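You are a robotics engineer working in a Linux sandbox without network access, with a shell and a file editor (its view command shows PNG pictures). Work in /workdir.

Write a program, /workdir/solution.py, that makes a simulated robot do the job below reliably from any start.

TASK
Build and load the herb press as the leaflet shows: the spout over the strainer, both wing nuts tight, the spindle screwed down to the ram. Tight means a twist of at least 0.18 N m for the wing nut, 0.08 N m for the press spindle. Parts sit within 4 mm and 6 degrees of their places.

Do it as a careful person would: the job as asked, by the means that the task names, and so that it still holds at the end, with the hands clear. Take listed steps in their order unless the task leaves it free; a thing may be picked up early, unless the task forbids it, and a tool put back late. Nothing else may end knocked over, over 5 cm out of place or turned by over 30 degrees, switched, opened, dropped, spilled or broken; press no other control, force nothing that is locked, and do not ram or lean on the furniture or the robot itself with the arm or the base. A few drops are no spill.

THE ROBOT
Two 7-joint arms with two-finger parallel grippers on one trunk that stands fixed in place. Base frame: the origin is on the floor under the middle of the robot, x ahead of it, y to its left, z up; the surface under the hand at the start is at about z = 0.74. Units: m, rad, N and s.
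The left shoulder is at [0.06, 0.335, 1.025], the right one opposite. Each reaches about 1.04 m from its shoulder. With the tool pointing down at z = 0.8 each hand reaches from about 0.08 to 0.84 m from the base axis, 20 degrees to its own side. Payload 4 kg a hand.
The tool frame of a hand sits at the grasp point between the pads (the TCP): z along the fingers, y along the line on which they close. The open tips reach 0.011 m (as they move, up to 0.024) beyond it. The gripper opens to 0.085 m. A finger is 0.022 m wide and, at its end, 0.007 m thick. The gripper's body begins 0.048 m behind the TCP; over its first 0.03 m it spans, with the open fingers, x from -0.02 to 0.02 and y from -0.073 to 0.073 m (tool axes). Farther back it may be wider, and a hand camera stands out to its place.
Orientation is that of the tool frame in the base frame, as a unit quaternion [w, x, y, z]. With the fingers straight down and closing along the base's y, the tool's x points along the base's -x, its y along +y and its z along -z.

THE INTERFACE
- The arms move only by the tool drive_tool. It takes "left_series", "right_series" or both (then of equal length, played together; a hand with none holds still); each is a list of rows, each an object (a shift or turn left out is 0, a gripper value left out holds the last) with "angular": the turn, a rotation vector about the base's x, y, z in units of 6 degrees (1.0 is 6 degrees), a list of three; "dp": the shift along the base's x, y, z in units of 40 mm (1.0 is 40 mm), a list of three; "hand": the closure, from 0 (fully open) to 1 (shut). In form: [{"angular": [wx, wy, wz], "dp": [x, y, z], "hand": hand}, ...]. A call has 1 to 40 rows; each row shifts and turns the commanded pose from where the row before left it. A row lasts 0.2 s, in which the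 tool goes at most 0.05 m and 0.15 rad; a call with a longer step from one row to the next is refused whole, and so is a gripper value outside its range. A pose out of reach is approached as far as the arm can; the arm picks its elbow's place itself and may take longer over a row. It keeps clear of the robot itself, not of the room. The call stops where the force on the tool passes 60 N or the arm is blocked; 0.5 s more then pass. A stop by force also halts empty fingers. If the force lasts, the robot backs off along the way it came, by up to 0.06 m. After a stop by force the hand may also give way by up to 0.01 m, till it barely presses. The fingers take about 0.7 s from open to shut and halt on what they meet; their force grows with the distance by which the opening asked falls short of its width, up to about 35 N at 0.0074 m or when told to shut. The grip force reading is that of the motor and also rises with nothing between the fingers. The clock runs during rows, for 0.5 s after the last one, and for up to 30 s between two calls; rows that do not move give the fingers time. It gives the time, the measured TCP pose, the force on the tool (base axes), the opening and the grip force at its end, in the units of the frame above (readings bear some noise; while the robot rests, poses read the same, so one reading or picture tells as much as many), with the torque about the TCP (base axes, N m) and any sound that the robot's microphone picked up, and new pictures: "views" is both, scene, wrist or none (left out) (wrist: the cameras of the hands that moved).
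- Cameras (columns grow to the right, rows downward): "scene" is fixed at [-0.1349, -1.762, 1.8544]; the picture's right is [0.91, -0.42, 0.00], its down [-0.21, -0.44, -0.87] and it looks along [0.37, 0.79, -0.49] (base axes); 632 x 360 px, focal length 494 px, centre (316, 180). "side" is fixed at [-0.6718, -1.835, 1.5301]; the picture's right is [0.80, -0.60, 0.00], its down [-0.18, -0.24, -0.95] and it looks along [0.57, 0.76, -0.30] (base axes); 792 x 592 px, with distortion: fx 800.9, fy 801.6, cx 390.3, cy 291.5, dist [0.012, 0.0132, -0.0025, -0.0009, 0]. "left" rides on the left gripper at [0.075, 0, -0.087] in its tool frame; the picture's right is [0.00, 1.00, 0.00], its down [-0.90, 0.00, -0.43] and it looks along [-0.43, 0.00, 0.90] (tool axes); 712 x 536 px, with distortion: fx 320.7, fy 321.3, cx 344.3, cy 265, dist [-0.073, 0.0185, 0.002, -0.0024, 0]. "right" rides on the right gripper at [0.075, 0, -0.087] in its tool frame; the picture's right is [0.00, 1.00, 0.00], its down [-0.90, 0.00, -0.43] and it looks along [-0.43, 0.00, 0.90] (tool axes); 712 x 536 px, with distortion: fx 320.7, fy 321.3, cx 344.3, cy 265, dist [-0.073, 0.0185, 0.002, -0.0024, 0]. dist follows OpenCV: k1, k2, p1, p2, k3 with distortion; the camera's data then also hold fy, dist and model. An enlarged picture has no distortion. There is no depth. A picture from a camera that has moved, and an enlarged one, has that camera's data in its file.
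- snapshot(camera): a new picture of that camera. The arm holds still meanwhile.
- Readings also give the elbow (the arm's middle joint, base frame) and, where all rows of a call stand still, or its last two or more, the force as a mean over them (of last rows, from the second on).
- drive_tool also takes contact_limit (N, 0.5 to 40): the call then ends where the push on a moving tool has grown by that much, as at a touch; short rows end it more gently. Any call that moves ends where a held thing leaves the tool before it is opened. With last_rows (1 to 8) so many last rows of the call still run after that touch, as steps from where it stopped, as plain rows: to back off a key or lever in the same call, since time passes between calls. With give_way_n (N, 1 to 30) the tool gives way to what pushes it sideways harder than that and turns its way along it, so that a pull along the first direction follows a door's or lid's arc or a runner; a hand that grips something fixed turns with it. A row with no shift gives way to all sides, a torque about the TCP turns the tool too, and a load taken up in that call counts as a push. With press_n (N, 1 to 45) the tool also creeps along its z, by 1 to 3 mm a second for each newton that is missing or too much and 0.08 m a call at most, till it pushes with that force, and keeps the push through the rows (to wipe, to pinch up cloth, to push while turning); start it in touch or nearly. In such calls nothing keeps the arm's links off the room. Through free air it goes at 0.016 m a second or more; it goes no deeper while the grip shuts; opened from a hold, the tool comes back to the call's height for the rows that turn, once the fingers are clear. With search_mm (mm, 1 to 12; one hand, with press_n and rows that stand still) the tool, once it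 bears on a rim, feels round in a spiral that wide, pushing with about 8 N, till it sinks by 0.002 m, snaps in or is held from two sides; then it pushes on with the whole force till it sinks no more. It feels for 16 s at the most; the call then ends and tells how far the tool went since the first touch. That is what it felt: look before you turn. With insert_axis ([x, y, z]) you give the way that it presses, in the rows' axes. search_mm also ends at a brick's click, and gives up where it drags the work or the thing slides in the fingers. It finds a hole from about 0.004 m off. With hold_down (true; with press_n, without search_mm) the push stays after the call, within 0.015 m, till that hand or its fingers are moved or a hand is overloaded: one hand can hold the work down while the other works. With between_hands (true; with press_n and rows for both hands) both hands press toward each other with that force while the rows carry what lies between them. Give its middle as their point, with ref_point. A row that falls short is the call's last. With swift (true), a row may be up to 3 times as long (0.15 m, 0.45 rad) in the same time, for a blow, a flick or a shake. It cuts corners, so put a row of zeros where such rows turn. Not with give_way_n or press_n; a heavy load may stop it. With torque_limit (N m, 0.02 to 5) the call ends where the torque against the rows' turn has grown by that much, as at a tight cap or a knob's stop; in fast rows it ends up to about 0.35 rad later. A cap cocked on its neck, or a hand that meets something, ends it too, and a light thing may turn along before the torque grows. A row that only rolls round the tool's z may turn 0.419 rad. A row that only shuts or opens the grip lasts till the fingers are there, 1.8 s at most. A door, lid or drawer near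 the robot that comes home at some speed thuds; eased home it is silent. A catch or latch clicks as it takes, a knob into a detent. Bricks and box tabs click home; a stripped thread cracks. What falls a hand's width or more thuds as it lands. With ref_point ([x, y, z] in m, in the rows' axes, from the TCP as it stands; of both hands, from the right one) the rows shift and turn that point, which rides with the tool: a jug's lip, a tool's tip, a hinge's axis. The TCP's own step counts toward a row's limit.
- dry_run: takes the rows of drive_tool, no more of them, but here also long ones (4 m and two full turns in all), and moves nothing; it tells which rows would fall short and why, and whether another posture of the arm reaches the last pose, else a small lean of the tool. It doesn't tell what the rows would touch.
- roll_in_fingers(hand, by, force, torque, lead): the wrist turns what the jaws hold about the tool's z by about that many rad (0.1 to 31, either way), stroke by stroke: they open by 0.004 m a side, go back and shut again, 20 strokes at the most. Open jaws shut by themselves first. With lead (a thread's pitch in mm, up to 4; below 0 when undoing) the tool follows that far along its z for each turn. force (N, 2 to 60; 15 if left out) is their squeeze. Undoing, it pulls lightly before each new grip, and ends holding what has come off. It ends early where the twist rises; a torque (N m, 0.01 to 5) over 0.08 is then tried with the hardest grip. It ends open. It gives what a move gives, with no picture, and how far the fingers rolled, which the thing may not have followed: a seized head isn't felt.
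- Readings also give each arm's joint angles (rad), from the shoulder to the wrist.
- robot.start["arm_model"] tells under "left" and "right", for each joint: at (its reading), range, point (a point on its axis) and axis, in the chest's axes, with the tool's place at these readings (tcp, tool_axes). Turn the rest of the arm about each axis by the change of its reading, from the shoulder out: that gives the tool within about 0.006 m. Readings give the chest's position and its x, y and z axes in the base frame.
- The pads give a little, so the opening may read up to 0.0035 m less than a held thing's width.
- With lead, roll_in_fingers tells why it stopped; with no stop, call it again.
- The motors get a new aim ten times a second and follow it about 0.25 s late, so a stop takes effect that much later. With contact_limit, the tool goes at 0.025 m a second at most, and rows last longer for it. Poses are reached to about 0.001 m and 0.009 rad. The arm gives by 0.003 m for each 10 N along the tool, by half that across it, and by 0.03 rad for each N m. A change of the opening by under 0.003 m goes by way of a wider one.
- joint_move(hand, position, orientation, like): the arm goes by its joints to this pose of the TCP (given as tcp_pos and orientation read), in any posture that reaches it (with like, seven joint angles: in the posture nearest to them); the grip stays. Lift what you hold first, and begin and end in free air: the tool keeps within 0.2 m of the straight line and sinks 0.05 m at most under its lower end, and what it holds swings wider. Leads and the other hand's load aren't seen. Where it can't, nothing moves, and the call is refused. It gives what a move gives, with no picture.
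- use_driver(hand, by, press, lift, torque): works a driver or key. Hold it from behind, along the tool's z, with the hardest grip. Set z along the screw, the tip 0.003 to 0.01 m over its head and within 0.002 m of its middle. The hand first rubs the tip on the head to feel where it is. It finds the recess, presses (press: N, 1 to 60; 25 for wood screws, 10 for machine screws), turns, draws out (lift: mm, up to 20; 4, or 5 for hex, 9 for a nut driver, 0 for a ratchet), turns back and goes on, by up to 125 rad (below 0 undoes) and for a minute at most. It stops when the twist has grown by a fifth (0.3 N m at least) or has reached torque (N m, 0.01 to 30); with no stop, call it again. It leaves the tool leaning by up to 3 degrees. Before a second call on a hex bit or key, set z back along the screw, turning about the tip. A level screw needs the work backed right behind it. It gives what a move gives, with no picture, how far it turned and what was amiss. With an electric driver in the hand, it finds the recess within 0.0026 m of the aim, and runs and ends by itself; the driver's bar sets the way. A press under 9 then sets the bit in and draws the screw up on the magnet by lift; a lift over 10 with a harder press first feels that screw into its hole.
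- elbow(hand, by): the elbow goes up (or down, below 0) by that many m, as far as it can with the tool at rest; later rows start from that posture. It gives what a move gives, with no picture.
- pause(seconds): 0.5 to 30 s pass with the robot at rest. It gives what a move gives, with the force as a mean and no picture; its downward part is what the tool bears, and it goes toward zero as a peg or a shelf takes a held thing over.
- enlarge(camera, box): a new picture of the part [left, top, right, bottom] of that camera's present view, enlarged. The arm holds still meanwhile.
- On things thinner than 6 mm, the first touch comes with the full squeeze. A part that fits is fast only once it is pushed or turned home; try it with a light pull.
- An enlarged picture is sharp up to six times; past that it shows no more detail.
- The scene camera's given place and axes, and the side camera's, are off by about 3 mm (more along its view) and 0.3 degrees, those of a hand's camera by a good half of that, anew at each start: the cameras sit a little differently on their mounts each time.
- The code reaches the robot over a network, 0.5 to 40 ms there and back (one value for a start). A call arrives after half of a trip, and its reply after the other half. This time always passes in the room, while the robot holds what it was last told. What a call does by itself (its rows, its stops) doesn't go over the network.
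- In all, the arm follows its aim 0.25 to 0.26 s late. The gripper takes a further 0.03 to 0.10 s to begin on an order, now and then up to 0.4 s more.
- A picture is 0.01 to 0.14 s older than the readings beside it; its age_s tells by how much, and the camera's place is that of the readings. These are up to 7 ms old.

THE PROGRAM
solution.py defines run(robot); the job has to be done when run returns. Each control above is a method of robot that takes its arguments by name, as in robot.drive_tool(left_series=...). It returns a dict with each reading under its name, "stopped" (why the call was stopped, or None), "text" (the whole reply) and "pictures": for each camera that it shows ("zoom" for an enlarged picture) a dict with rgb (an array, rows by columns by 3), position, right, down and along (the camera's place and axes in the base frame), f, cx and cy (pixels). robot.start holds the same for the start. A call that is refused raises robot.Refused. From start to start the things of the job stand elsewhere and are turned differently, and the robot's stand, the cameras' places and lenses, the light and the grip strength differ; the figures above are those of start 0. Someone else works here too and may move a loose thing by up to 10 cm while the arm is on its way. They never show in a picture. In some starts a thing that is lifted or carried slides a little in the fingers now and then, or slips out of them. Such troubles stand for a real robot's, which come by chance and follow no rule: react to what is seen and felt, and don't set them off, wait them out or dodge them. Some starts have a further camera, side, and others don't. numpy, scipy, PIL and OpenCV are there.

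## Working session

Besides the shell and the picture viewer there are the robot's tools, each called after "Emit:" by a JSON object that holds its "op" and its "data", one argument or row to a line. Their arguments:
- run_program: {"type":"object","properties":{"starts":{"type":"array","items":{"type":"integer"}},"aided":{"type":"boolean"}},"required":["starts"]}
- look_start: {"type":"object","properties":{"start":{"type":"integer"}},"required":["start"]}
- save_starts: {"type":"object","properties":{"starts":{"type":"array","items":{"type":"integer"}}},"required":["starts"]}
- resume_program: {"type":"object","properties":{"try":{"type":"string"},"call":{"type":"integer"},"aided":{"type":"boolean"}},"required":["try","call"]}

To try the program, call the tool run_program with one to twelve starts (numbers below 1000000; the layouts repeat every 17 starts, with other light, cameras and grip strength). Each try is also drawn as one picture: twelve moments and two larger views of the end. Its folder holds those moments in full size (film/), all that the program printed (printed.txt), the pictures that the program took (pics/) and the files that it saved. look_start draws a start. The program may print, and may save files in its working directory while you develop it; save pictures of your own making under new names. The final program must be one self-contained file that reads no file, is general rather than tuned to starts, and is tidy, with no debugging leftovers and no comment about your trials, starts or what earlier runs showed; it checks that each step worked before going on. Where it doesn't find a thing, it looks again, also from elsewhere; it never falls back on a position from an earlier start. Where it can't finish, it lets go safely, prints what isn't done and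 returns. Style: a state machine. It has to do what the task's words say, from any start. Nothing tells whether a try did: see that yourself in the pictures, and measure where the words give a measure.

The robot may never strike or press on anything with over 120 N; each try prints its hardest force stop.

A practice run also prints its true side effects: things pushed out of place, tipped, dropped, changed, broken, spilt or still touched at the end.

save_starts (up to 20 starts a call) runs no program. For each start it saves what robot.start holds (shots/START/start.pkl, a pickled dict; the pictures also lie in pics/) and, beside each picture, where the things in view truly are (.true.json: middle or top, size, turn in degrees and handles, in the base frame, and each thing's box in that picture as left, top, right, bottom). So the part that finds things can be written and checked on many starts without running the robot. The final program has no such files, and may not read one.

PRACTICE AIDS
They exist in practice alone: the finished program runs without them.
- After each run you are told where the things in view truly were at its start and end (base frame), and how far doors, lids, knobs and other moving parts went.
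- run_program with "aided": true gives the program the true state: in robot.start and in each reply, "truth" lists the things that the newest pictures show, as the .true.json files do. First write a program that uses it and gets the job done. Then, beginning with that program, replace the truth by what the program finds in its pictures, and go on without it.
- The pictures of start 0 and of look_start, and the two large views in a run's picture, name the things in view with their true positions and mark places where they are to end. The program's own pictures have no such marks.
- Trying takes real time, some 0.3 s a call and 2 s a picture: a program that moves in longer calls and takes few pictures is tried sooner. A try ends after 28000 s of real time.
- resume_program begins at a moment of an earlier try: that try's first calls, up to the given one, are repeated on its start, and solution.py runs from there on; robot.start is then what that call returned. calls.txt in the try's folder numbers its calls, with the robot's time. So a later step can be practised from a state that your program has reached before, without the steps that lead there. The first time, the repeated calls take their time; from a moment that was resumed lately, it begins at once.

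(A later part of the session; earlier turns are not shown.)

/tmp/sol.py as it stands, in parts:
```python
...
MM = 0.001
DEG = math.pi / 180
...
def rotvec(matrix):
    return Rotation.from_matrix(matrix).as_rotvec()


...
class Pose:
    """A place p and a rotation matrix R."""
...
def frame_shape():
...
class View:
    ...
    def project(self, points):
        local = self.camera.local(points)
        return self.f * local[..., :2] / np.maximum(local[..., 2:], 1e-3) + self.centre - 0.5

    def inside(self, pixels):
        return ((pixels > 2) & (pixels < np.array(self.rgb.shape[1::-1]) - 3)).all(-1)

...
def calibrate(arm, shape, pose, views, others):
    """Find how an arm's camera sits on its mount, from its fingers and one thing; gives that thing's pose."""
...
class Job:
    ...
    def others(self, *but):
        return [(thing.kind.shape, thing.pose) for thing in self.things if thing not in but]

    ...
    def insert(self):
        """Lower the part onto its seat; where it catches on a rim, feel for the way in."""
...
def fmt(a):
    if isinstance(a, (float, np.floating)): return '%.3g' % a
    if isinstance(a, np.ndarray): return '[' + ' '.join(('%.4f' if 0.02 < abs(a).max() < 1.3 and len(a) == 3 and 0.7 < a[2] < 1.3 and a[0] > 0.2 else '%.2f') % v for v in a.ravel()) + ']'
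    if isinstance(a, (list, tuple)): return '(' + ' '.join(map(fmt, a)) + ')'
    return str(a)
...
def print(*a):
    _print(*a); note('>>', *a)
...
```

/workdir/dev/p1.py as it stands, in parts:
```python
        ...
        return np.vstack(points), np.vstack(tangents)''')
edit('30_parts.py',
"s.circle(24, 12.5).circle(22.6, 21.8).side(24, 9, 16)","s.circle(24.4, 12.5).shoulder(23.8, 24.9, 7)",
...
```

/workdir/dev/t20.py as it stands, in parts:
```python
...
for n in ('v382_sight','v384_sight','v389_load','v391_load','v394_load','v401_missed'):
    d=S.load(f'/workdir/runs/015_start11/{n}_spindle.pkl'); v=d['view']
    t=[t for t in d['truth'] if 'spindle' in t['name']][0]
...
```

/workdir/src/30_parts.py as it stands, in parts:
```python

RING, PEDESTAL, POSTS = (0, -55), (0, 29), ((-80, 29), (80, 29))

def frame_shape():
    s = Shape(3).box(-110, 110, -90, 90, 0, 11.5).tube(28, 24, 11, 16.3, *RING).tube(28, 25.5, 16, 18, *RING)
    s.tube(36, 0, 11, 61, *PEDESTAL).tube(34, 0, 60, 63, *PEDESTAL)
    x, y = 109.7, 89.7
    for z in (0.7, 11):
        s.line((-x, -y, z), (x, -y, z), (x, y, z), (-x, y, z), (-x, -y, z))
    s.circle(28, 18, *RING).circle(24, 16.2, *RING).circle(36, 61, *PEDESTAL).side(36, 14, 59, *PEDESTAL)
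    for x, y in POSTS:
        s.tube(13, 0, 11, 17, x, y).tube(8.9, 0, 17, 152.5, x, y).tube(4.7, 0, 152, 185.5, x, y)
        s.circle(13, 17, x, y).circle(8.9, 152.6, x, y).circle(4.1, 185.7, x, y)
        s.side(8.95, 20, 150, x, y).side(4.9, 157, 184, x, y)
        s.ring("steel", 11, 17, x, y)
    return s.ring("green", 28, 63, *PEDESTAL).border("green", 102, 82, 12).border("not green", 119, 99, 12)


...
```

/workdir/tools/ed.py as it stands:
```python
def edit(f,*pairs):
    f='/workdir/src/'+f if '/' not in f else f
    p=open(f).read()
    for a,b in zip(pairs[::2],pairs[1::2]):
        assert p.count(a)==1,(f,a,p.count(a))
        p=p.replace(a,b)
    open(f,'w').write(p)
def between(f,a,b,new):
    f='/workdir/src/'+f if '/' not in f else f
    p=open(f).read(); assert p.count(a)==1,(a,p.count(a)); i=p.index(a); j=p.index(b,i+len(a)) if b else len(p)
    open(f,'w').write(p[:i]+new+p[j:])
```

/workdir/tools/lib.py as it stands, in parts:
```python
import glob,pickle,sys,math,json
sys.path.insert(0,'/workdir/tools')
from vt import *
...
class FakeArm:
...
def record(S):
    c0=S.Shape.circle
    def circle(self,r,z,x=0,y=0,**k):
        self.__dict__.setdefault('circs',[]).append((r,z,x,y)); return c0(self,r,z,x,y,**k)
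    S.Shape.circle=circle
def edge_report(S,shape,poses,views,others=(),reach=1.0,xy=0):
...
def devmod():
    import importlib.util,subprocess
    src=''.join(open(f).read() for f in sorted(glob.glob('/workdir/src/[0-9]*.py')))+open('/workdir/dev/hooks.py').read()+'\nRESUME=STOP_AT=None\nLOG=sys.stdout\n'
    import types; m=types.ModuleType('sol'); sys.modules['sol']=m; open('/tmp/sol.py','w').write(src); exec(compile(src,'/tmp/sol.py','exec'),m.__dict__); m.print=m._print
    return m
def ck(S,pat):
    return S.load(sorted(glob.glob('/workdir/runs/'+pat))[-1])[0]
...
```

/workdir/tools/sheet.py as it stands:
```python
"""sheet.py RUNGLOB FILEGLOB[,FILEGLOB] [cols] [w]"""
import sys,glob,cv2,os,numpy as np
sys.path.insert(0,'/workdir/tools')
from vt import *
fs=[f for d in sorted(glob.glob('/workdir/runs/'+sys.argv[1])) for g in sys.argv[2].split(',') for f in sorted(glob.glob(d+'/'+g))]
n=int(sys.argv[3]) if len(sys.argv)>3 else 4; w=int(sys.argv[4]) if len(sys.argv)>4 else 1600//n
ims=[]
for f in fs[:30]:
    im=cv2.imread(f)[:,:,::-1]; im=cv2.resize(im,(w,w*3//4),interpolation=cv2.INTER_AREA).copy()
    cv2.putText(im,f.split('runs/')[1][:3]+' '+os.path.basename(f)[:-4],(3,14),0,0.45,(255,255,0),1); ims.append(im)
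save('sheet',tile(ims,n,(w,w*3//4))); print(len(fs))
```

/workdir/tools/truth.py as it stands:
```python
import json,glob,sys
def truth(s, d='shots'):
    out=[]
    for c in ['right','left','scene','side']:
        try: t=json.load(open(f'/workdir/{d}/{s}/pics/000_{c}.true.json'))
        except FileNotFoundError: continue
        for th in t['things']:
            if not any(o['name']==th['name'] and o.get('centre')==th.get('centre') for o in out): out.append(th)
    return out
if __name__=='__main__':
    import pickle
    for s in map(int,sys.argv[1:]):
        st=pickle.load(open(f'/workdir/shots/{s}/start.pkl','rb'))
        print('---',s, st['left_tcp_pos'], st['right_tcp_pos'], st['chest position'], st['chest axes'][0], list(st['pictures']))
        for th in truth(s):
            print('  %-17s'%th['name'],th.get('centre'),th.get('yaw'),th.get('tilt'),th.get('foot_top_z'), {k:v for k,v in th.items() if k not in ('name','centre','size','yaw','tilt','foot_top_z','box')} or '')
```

```bash
cd /workdir && L=runs/018_start20/log.txt; grep calibrated $L; sed -n '/ALIGN drip pan/,/CHOOSE ram/p' $L | grep -E '^(frame|check|searched|lowered|carry|## ALIGN)|true|press_n|contact_limit.: 4.*stopped' | grep -A1 -E '^(frame|check|searched|lowered|carry|## ALIGN)|press_n' | grep -v '^--' | cut -c1-170; grep press_n $L | head -3 | sed 's/.* q \[[^]]*\]//'
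```

```text
calibrated [0.6398 -0.1113 0.7399] 112 [-0.05 -0.96 1.11] [-0.18 0.04 -0.02] [0.07 -0.00 -0.09]
calibrated [0.6394 -0.1114 0.7401] 112 [0.29 0.21 -1.89] [-0.14 0.03 0.01] [0.08 -0.00 -0.09]
## ALIGN drip pan call 102 real 348 cpu 55
frame 0.353 [0.24 0.53 -0.00] 0.154
      true [-1.33 -0.30 0.27] yaw 112 tilt 0 foot 0.74 
lowered [0.57 1.43 -0.02]
check 0.786 0.567 [1.01 1.33 -0.13] 0.0783 -0.107
      true [-1.53 0.40 0.16] yaw 111 tilt 0 foot 0.798 
carry True [0.6135 -0.1213 0.8070] tool yaw -113
## ALIGN drain disc call 123 real 441 cpu 68
frame 0.429 [0.16 0.70 0.00] -0.282
      true [-1.49 -1.00 0.27] yaw 112 tilt 0 foot 0.74 
lowered [0.92 0.07 4.05]
      . 131 280 r 5 {'press_n': 8, 'search_mm': 3, 'insert_axis': [0, 0, -1]} [0.6116 -0.1219 0.8292] yaw -114 gap 50.3 F [0.40 -0.40 0.40] M [-0.02 0.00 -0.01] q [0.06 0
searched [-1.76 -1.72 1.15]
check 0.261 0.233 [-0.33 0.02 0.05] 0.233 135
      true [-2.24 -2.59 0.37] yaw -90 tilt 0 foot 0.808 
carry True [0.6132 -0.1204 0.8180] tool yaw 142
## ALIGN herb bag call 144 real 516 cpu 71
frame 0.314 [-0.06 -0.50 -0.00] 0.16
      true [-1.43 -0.51 0.27] yaw 112 tilt 0 foot 0.74 
lowered [0.38 -1.85 1.22]
check 0.61 0.591 [0.59 -1.69 0.10] 0 30
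      true [-1.80 0.69 0.42] yaw 71 tilt 0 foot 0.819 
carry True [0.6132 -0.1210 0.8070] tool yaw -68
## ALIGN stave basket call 167 real 578 cpu 75
frame 0.391 [-0.45 0.31 0.00] -0.00349
      true [-0.99 -0.82 0.27] yaw 112 tilt 0 foot 0.74 
lowered [3.26 -1.31 11.84]
      . 174 356 r 5 {'press_n': 8, 'search_mm': 3, 'insert_axis': [0, 0, -1]} [0.6118 -0.1241 0.8602] yaw -68 gap 59.4 F [0.10 0.00 0.50] M [0.05 -0.01 0.02] q [0.03 0.94
searched [-1.17 -2.83 0.73]
check 0.216 0.192 [0.19 -0.44 -0.02] 0.397 -180
      true [-0.77 -2.87 0.79] yaw 42 tilt 0 foot 0.808 
carry True [0.6130 -0.1211 0.8430] tool yaw -68
## ALIGN ram call 186 real 682 cpu 79
frame 0.38 [0.13 -0.08 0.00] 0.0401
      true [-1.11 -0.74 0.27] yaw 112 tilt 0 foot 0.74 
lowered [-2.17 0.49 1.27]
check 0.244 0.205 [-0.56 0.27 0.02] 0.632 180
      true [-1.30 -0.01 1.25] yaw -112 tilt 0 foot 0.844 
 the right tool went since the first touch: [-0.003, -0.0021, -0.0026] stopped in row 5 (right hand): it sank and bears again, or is held from two sides; the commanded pose is now the measured one
 the right tool went since the first touch: [-0.0043, -0.0007, -0.011] stopped in row 5 (right hand): it sank and bears again, or is held from two sides; the commanded pose is now the measured one
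 the right tool went since the first touch: [0.0017, 0.0, -0.0005] stopped in row 5 (right hand): it sank and bears again, or is held from two sides; the commanded pose is now the measured one
```

```bash
cd /workdir && python tools/sheet.py '018_start20' 'v1[0-6]*check*.jpg,v1[2-5]*frame*.jpg' 4 480
```

```text
5
```

View /workdir/view/sheet.png

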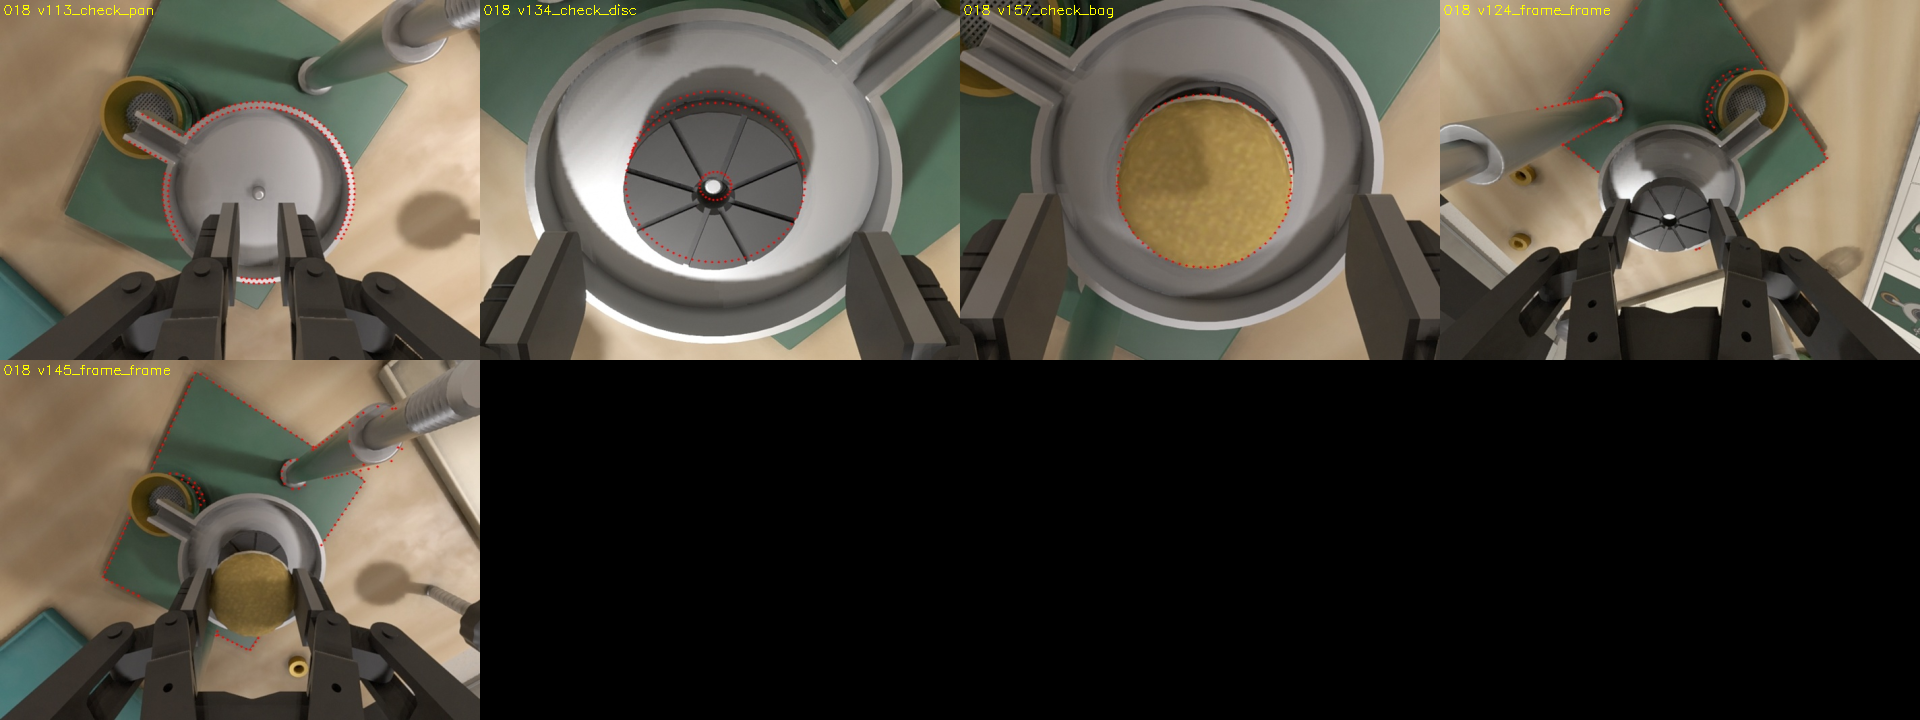

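```bash
cd /workdir && L=runs/018_start20/log.txt; sed -n '/CARRY drain disc/,/CHECK drain disc/p;/CARRY herb bag/,/CHECK herb bag/p;/CARRY stave basket/,/CHECK stave basket/p' $L | grep -E '^      \.|^carry|^lowered|^##' | sed 's/ M \[[^]]*\]//' | cut -c1-190
```

```text
## CARRY drain disc call 122 real 426 cpu 67
carry True [0.6135 -0.1213 0.8070] tool yaw -113
      . 123 266 r 21  [0.6107 -0.1214 0.8569] yaw -113 gap 50.3 F [-0.50 1.10 -0.20] q [0.06 0.92 -0.65 1.20 0.55 1.19 0.46]
## ALIGN drain disc call 123 real 441 cpu 68
      . 126 268 r 3  [0.6145 -0.1205 0.8400] yaw -113 gap 50.3 F [-0.10 0.50 -0.50] q [0.07 0.95 -0.63 1.19 0.55 1.17 0.46]
      . 128 270 r 3  [0.6150 -0.1193 0.8410] yaw -113 gap 50.3 F [-0.10 0.00 -0.70] q [0.06 0.96 -0.66 1.20 0.57 1.17 0.44]
      . 129 271 r 3  [0.6142 -0.1204 0.8398] yaw -113 gap 50.3 F [-0.30 -0.20 0.20] q [0.06 0.95 -0.66 1.20 0.57 1.16 0.44]
## INSERT drain disc call 129 real 455 cpu 69
      . 130 273 r 11 {'contact_limit': 4} [0.6145 -0.1200 0.8321] yaw -113 gap 50.3 F [-1.20 0.90 -0.90] q [0.06 0.96 -0.65 1.21 0.58 1.15 0.44] stopped in row 8 (right hand): the force on t
lowered [0.92 0.07 4.05]
      . 131 280 r 5 {'press_n': 8, 'search_mm': 3, 'insert_axis': [0, 0, -1]} [0.6116 -0.1219 0.8292] yaw -114 gap 50.3 F [0.40 -0.40 0.40] q [0.06 0.95 -0.64 1.24 0.57 1.11 0.42] the right 
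      . 132 281 r 1  [0.6115 -0.1220 0.8292] yaw -114 gap 59.5 F [-0.70 0.20 -0.20] q [0.06 0.95 -0.64 1.24 0.57 1.11 0.42]
      . 133 283 r 5  [0.6117 -0.1214 0.8749] yaw -114 gap 59.5 F [-0.40 -0.80 -0.50] q [0.06 0.90 -0.66 1.19 0.54 1.21 0.45]
## CHECK drain disc call 133 real 485 cpu 69
## CARRY herb bag call 143 real 506 cpu 70
carry True [0.6132 -0.1204 0.8180] tool yaw 142
      . 144 304 l 25  [0.6083 -0.1201 0.8680] yaw 142 gap 47.8 F [-1.00 -0.10 0.20] q [0.41 1.09 -0.81 0.90 0.79 1.19 -0.39]
## ALIGN herb bag call 144 real 516 cpu 71
      . 147 306 l 3  [0.6101 -0.1190 0.8495] yaw 142 gap 47.8 F [-0.70 -0.50 -0.20] q [0.41 1.10 -0.80 0.92 0.80 1.15 -0.40]
      . 148 307 l 3  [0.6145 -0.1212 0.8502] yaw 142 gap 47.8 F [0.40 -0.80 0.50] q [0.42 1.11 -0.80 0.89 0.80 1.16 -0.38]
      . 149 308 l 3  [0.6118 -0.1193 0.8491] yaw 142 gap 47.8 F [0.30 0.40 0.30] q [0.41 1.12 -0.80 0.89 0.79 1.18 -0.38]
      . 151 310 l 3  [0.6127 -0.1192 0.8499] yaw 142 gap 47.8 F [-0.50 0.60 -0.90] q [0.41 1.11 -0.79 0.90 0.79 1.16 -0.39]
      . 152 311 l 3  [0.6132 -0.1201 0.8498] yaw 142 gap 47.8 F [0.40 -0.20 0.60] q [0.41 1.11 -0.79 0.90 0.79 1.16 -0.39]
      . 153 312 l 3  [0.6124 -0.1205 0.8497] yaw 142 gap 47.8 F [0.30 0.00 -0.40] q [0.42 1.11 -0.79 0.90 0.79 1.16 -0.39]
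## INSERT herb bag call 153 real 531 cpu 72
      . 154 314 l 6 {'contact_limit': 4} [0.6126 -0.1221 0.8473] yaw 142 gap 47.8 F [0.4000 0.7000 1.1000] q [0.42 1.11 -0.79 0.89 0.79 1.16 -0.39] stopped in row 6 (left hand): the force on
lowered [0.38 -1.85 1.22]
      . 155 315 l 1  [0.6122 -0.1222 0.8471] yaw 142 gap 57.5 F [-0.10 -0.90 0.20] q [0.42 1.11 -0.79 0.90 0.79 1.16 -0.39]
      . 156 316 l 5  [0.6133 -0.1233 0.8998] yaw 142 gap 57.5 F [0.10 0.00 0.60] q [0.44 1.07 -0.80 0.81 0.75 1.26 -0.34]
## CHECK herb bag call 156 real 538 cpu 72
## CARRY stave basket call 166 real 566 cpu 75
carry True [0.6132 -0.1210 0.8070] tool yaw -68
      . 167 340 r 21  [0.6107 -0.1193 0.9141] yaw -68 gap 59.4 F [-0.60 0.80 0.00] q [0.03 0.89 -0.77 1.12 0.59 1.34 1.23]
## ALIGN stave basket call 167 real 578 cpu 75
      . 170 342 r 3  [0.6137 -0.1221 0.8990] yaw -68 gap 59.4 F [-0.90 0.50 0.10] q [0.02 0.91 -0.76 1.13 0.60 1.31 1.23]
      . 172 343 r 3  [0.6136 -0.1219 0.8991] yaw -68 gap 59.4 F [0.30 -1.20 0.70] q [0.03 0.91 -0.76 1.13 0.61 1.31 1.22]
## INSERT stave basket call 172 real 590 cpu 76
      . 173 348 r 30 {'contact_limit': 4} [0.6162 -0.1229 0.8713] yaw -68 gap 59.4 F [0.50 -0.40 0.60] q [0.03 0.94 -0.74 1.17 0.62 1.25 1.21] stopped in row 22 (right hand): the force on th
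lowered [3.26 -1.31 11.84]
      . 174 356 r 5 {'press_n': 8, 'search_mm': 3, 'insert_axis': [0, 0, -1]} [0.6118 -0.1241 0.8602] yaw -68 gap 59.4 F [0.10 0.00 0.50] q [0.03 0.94 -0.73 1.20 0.62 1.22 1.20] the right to
      . 175 357 r 1  [0.6118 -0.1241 0.8601] yaw -68 gap 67.9 F [-0.70 0.00 0.40] q [0.03 0.94 -0.73 1.20 0.62 1.22 1.20]
      . 176 358 r 5  [0.6116 -0.1243 0.9182] yaw -68 gap 67.9 F [-0.20 0.30 0.30] q [0.04 0.88 -0.74 1.12 0.58 1.34 1.24]
## CHECK stave basket call 176 real 644 cpu 76
```

```bash
cd /workdir && cat > dev/t24.py <<'E'
import sys; sys.path.insert(0,'/workdir/tools')
from lib import *
S=devmod(); MM=1e-3; from sol import *
record(S); shape=S.frame_shape()
for run in ('018_start19','018_start20','015_start11'):
    job=ck(S,run+'/c0[0-3]?_CHOOSE.pkl'); 
    views={id(v):v for t in job.things for v in t.views}.values()
    views=[v for v in views if v.inside(v.project(job.frame.pose.p))]
    pose=job.frame.pose
    print(run,len(views)); edge_report(S,shape,pose,views,job.others(job.frame),1.5,xy=1)
E
python dev/t24.py 2>&1 | cut -c1-110
```

```text
018_start19 10
    circle 13 17 -80 29 | n 92 dr 0.12 dz 0.92 dx -0.12 dy -0.36 con 1.39 inl 0.85
    circle 13 17 80 29 | n 93 dr -0.03 dz 0.83 dx -0.13 dy -0.52 con 1.28 inl 0.83
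    circle 24 16.2 0 -55 | n 236 dr -0.14 dz 0.91 dx -0.04 dy 0.48 con 0.70 inl 0.71
    circle 28 18 0 -55 | n 272 dr -0.07 dz 0.61 dx -0.11 dy 0.49 con 0.76 inl 0.78
    circle 36 61 0 29 | n 369 dr 0.04 dz 0.79 dx -0.05 dy -0.29 con 0.45 inl 0.67
    circle 4.1 185.7 -80 29 | n 66 dr 0.20 dz -0.34 dx -0.53 dy 0.25 con 0.83 inl 0.52
    circle 4.1 185.7 80 29 | n 63 dr 0.31 dz -0.08 dx 0.09 dy -0.02 con 1.13 inl 0.38
    circle 8.9 152.6 -80 29 | n 81 dr 0.11 dz -0.50 dx -0.39 dy -0.00 con 1.00 inl 0.69
    circle 8.9 152.6 80 29 | n 82 dr -0.05 dz -0.04 dx 0.20 dy -0.04 con 1.09 inl 0.59
    line -110 0 11.0 | n 244 dr 0.06 dz -0.27 dx 0.00 dy 0.00 con 0.50 inl 0.77
    line 0 -90 11.0 | n 341 dr -0.62 dz 0.28 dx 0.00 dy 0.00 con 0.30 inl 0.70
    line 0 90 0.7 | n 62 dr 0.91 dz 3.96 dx 0.00 dy 0.00 con 0.77 inl 0.76
    line 0 90 11.0 | n 329 dr 0.35 dz -0.11 dx 0.00 dy 0.00 con 0.47 inl 0.72
    line 110 0 0.7 | n 29 dr -0.88 dz 0.27 dx 0.00 dy 0.00 con 0.76 inl 1.00
    line 110 0 11.0 | n 215 dr 0.02 dz 0.09 dx 0.00 dy 0.00 con 0.61 inl 0.90
    side 36.0 0 0 29 | n 74 dr 0.01 dz 0.00 dx -0.06 dy -0.19 con 0.41 inl 0.69
    side 4.9 0 -80 29 | n 50 dr -0.05 dz 0.00 dx -0.19 dy -0.14 con 0.57 inl 0.74
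    side 4.9 0 80 29 | n 41 dr 0.03 dz 0.00 dx 0.15 dy -0.13 con 0.72 inl 0.78
    side 8.95 0 -80 29 | n 312 dr -0.07 dz -0.00 dx -0.05 dy -0.27 con 0.55 inl 0.82
    side 8.95 0 80 29 | n 268 dr 0.01 dz -0.00 dx 0.20 dy -0.10 con 0.72 inl 0.86
018_start20 12
    circle 13 17 -80 29 | n 90 dr 0.06 dz 0.14 dx -0.24 dy -0.53 con 1.27 inl 0.73
    circle 13 17 80 29 | n 116 dr 0.09 dz 0.79 dx 0.08 dy -0.53 con 1.33 inl 0.69
    circle 24 16.2 0 -55 | n 242 dr -0.06 dz 0.13 dx -0.01 dy 0.21 con 0.66 inl 0.72
    circle 28 18 0 -55 | n 278 dr 0.02 dz 0.18 dx 0.02 dy 0.19 con 0.67 inl 0.76
    circle 36 61 0 29 | n 393 dr 0.05 dz 0.57 dx 0.00 dy -0.38 con 0.37 inl 0.47
    circle 4.1 185.7 -80 29 | n 48 dr 0.08 dz -0.51 dx -0.39 dy 0.13 con 0.54 inl 0.67
    circle 4.1 185.7 80 29 | n 60 dr 0.07 dz -0.69 dx 0.44 dy -0.07 con 0.73 inl 0.58
    circle 8.9 152.6 -80 29 | n 80 dr 0.04 dz -0.27 dx -0.31 dy -0.18 con 0.79 inl 0.49
    circle 8.9 152.6 80 29 | n 83 dr 0.10 dz -0.38 dx 0.26 dy -0.08 con 0.96 inl 0.69
    line -110 0 0.7 | n 31 dr -0.95 dz -1.74 dx 0.00 dy 0.00 con 0.31 inl 0.45
    line -110 0 11.0 | n 253 dr 0.07 dz -0.39 dx 0.00 dy 0.00 con 0.53 inl 0.78
    line 0 -90 11.0 | n 367 dr 0.28 dz -0.87 dx 0.00 dy 0.00 con 0.42 inl 0.66
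    line 0 90 0.7 | n 170 dr 0.69 dz 3.50 dx 0.00 dy 0.00 con 0.64 inl 0.56
    line 0 90 11.0 | n 395 dr 0.21 dz -0.09 dx 0.00 dy 0.00 con 0.48 inl 0.49
    line 110 0 0.7 | n 58 dr 0.44 dz 2.11 dx 0.00 dy 0.00 con 0.35 inl 0.40
    line 110 0 11.0 | n 277 dr -0.01 dz 0.15 dx 0.00 dy 0.00 con 0.42 inl 0.74
    side 36.0 0 0 29 | n 77 dr 0.01 dz 0.00 dx -0.05 dy -0.35 con 0.33 inl 0.65
    side 4.9 0 -80 29 | n 35 dr -0.07 dz 0.00 dx 0.04 dy 0.20 con 0.66 inl 0.66
    side 4.9 0 80 29 | n 53 dr -0.02 dz 0.00 dx 0.31 dy -0.16 con 0.70 inl 0.60
    side 8.95 0 -80 29 | n 312 dr -0.05 dz -0.00 dx -0.27 dy -0.18 con 0.65 inl 0.76
    side 8.95 0 80 29 | n 287 dr -0.02 dz -0.00 dx 0.25 dy -0.39 con 0.41 inl 0.57
015_start11 11
    circle 13 17 -80 29 | n 91 dr 0.05 dz 0.42 dx -0.27 dy -0.38 con 1.35 inl 0.84
    circle 13 17 80 29 | n 110 dr 0.08 dz 0.69 dx 0.08 dy -0.33 con 1.26 inl 0.79
    circle 24 16.2 0 -55 | n 254 dr 0.04 dz 0.20 dx -0.05 dy 0.27 con 0.73 inl 0.64
    circle 28 18 0 -55 | n 295 dr -0.11 dz 0.24 dx -0.13 dy 0.20 con 0.64 inl 0.78
    circle 36 61 0 29 | n 375 dr 0.05 dz 0.63 dx -0.11 dy -0.53 con 0.40 inl 0.73
    circle 4.1 185.7 -80 29 | n 62 dr 0.25 dz 0.10 dx -0.09 dy -0.26 con 0.46 inl 0.44
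    circle 4.1 185.7 80 29 | n 48 dr 0.10 dz -0.27 dx 0.25 dy -0.19 con 1.15 inl 0.50
    circle 8.9 152.6 -80 29 | n 89 dr 0.02 dz -0.24 dx -0.36 dy -0.21 con 1.10 inl 0.63
    circle 8.9 152.6 80 29 | n 89 dr 0.04 dz 0.07 dx 0.04 dy -0.25 con 0.92 inl 0.66
    line -110 0 0.7 | n 58 dr -0.06 dz 0.18 dx 0.00 dy 0.00 con 0.30 inl 0.53
    line -110 0 11.0 | n 254 dr 0.05 dz -0.13 dx 0.00 dy 0.00 con 0.42 inl 0.75
    line 0 -90 0.7 | n 88 dr -0.75 dz 1.15 dx 0.00 dy 0.00 con 0.50 inl 0.56
    line 0 -90 11.0 | n 332 dr -0.12 dz -0.08 dx 0.00 dy 0.00 con 0.47 inl 0.77
    line 0 90 11.0 | n 331 dr 0.96 dz -1.53 dx 0.00 dy 0.00 con 0.51 inl 0.69
    line 110 0 0.7 | n 85 dr -0.00 dz 2.38 dx 0.00 dy 0.00 con 0.48 inl 0.86
    line 110 0 11.0 | n 266 dr 0.04 dz -0.24 dx 0.00 dy 0.00 con 0.54 inl 0.77
    side 36.0 0 0 29 | n 80 dr 0.04 dz -0.00 dx -0.20 dy -0.81 con 0.44 inl 0.74
    side 4.9 0 -80 29 | n 46 dr -0.09 dz -0.00 dx -0.23 dy -0.48 con 0.65 inl 0.50
    side 4.9 0 80 29 | n 26 dr -0.04 dz -0.00 dx 0.09 dy -0.27 con 0.78 inl 0.81
    side 8.95 0 -80 29 | n 288 dr -0.06 dz 0.00 dx -0.30 dy -0.52 con 0.59 inl 0.75
    side 8.95 0 80 29 | n 316 dr -0.00 dz 0.00 dx 0.11 dy -0.36 con 0.58 inl 0.77
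```

```bash
cd /workdir && python - <<'E'
import sys; sys.path.insert(0,'tools')
from ed import *
edit('30_parts.py','(0, -55), (0, 29), ((-80, 29), (80, 29))','(0, -55), (0, 28.1), ((-80, 28.1), (80, 28.1))',
's.circle(28, 18, *RING).circle(24, 16.2, *RING).circle(36, 61, *PEDESTAL)','s.circle(28, 18.1, *RING).circle(24, 16.4, *RING).circle(36, 61.6, *PEDESTAL)',
's.circle(13, 17, x, y).circle(8.9, 152.6, x, y).circle(4.1, 185.7, x, y)','s.circle(13.05, 17.7, x, y).circle(8.95, 152.6, x, y).circle(4.25, 185.7, x, y)')
E
cat > dev/t24.py <<'E'
import sys; sys.path.insert(0,'/workdir/tools')
from lib import *
S=devmod(); MM=1e-3; from sol import *
record(S); shape=S.frame_shape(); V=[];PP=[]
for run in ('018_start19','018_start20','015_start11'):
    job=ck(S,run+'/c0[0-3]?_CHOOSE.pkl'); 
    views={id(v):v for t in job.things for v in t.views}.values()
    views=[v for v in views if v.inside(v.project(job.frame.pose.p))]
    fits=[]
    for arm in job.arms:
        e=arm.mount_error; arm.mount_error=Pose()
        fits.append(calibrate(arm,shape,job.frame.pose,[v for v in views if v.arm is arm],[]))
        print(fmt(fits[-1].p),'%.2f'%(fits[-1].yaw/DEG),fmt(arm.mount_error.p/MM),fmt(rotvec(arm.mount_error.R)/DEG),'was',fmt(e.p/MM))
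    V+=views; PP+=[fits[job.arms.index(v.arm)] for v in views]
edge_report(S,shape,PP,V,[],1.5,xy=1)
E
python dev/t24.py 2>&1 | cut -c1-110
```

```text
[0.5661 0.0531 0.7399] 143.17 [-0.89 -1.92 0.00] [-0.22 0.03 -0.03] was [-0.82 -1.95 -0.01]
[0.5658 0.0530 0.7399] 143.25 [-0.77 -1.60 0.64] [-0.06 -0.17 0.05] was [-0.79 -1.63 0.65]
[0.6395 -0.1113 0.7400] 111.88 [-0.05 -0.98 1.11] [-0.20 0.05 -0.02] was [-0.05 -0.96 1.11]
[0.6391 -0.1116 0.7402] 111.94 [0.26 0.20 -1.86] [-0.15 0.04 0.00] was [0.29 0.21 -1.89]
[0.5666 -0.0245 0.7402] -96.04 [-0.64 -0.69 -0.86] [-0.23 -0.09 -0.07] was [-0.74 -0.61 -0.94]
[0.5666 -0.0241 0.7401] -96.01 [-0.58 -0.77 -1.46] [0.01 0.09 -0.07] was [-0.51 -0.71 -1.51]
    circle 13.05 17.7 -80 28.1 | n 274 dr 0.04 dz 0.16 dx -0.13 dy -0.03 con 1.36 inl 0.81
    circle 13.05 17.7 80 28.1 | n 320 dr 0.02 dz 0.36 dx 0.01 dy -0.09 con 1.30 inl 0.80
    circle 24 16.4 0 -55 | n 730 dr -0.05 dz 0.20 dx -0.04 dy -0.03 con 0.71 inl 0.72
    circle 28 18.1 0 -55 | n 843 dr -0.06 dz 0.20 dx -0.06 dy -0.06 con 0.70 inl 0.79
    circle 36 61.6 0 28.1 | n 1136 dr 0.04 dz 0.10 dx -0.05 dy 0.02 con 0.42 inl 0.68
    circle 4.25 185.7 -80 28.1 | n 177 dr 0.12 dz -0.27 dx -0.14 dy 0.21 con 0.63 inl 0.40
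    circle 4.25 185.7 80 28.1 | n 171 dr 0.02 dz -0.41 dx 0.26 dy 0.24 con 0.95 inl 0.55
    circle 8.95 152.6 -80 28.1 | n 251 dr 0.05 dz -0.49 dx -0.37 dy 0.24 con 0.95 inl 0.64
    circle 8.95 152.6 80 28.1 | n 255 dr -0.05 dz -0.18 dx 0.14 dy 0.19 con 0.94 inl 0.64
    line -110 0 0.7 | n 89 dr -0.15 dz 0.38 dx 0.00 dy 0.00 con 0.30 inl 0.58
    line -110 0 11.0 | n 749 dr 0.02 dz -0.24 dx 0.00 dy 0.00 con 0.49 inl 0.79
    line 0 -90 0.7 | n 88 dr -0.02 dz 2.76 dx 0.00 dy 0.00 con 0.53 inl 0.62
    line 0 -90 11.0 | n 1040 dr 0.03 dz -0.00 dx 0.00 dy 0.00 con 0.42 inl 0.72
    line 0 90 0.7 | n 232 dr 0.43 dz 3.66 dx 0.00 dy 0.00 con 0.61 inl 0.70
    line 0 90 11.0 | n 1056 dr 0.04 dz -0.01 dx 0.00 dy 0.00 con 0.47 inl 0.71
    line 110 0 0.7 | n 172 dr 0.07 dz 2.17 dx 0.00 dy 0.00 con 0.47 inl 0.67
    line 110 0 11.0 | n 760 dr 0.01 dz -0.01 dx 0.00 dy 0.00 con 0.53 inl 0.85
    side 36.0 0 0 28 | n 228 dr 0.06 dz -0.00 dx -0.05 dy -0.01 con 0.38 inl 0.73
    side 4.9 0 -80 28 | n 131 dr -0.08 dz -0.00 dx -0.26 dy 0.19 con 0.61 inl 0.66
    side 4.9 0 80 28 | n 123 dr -0.04 dz -0.00 dx 0.28 dy 0.30 con 0.73 inl 0.73
    side 8.95 0 -80 28 | n 912 dr -0.07 dz 0.00 dx -0.17 dy 0.07 con 0.61 inl 0.79
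    side 8.95 0 80 28 | n 870 dr 0.00 dz -0.00 dx 0.18 dy 0.08 con 0.56 inl 0.77
```

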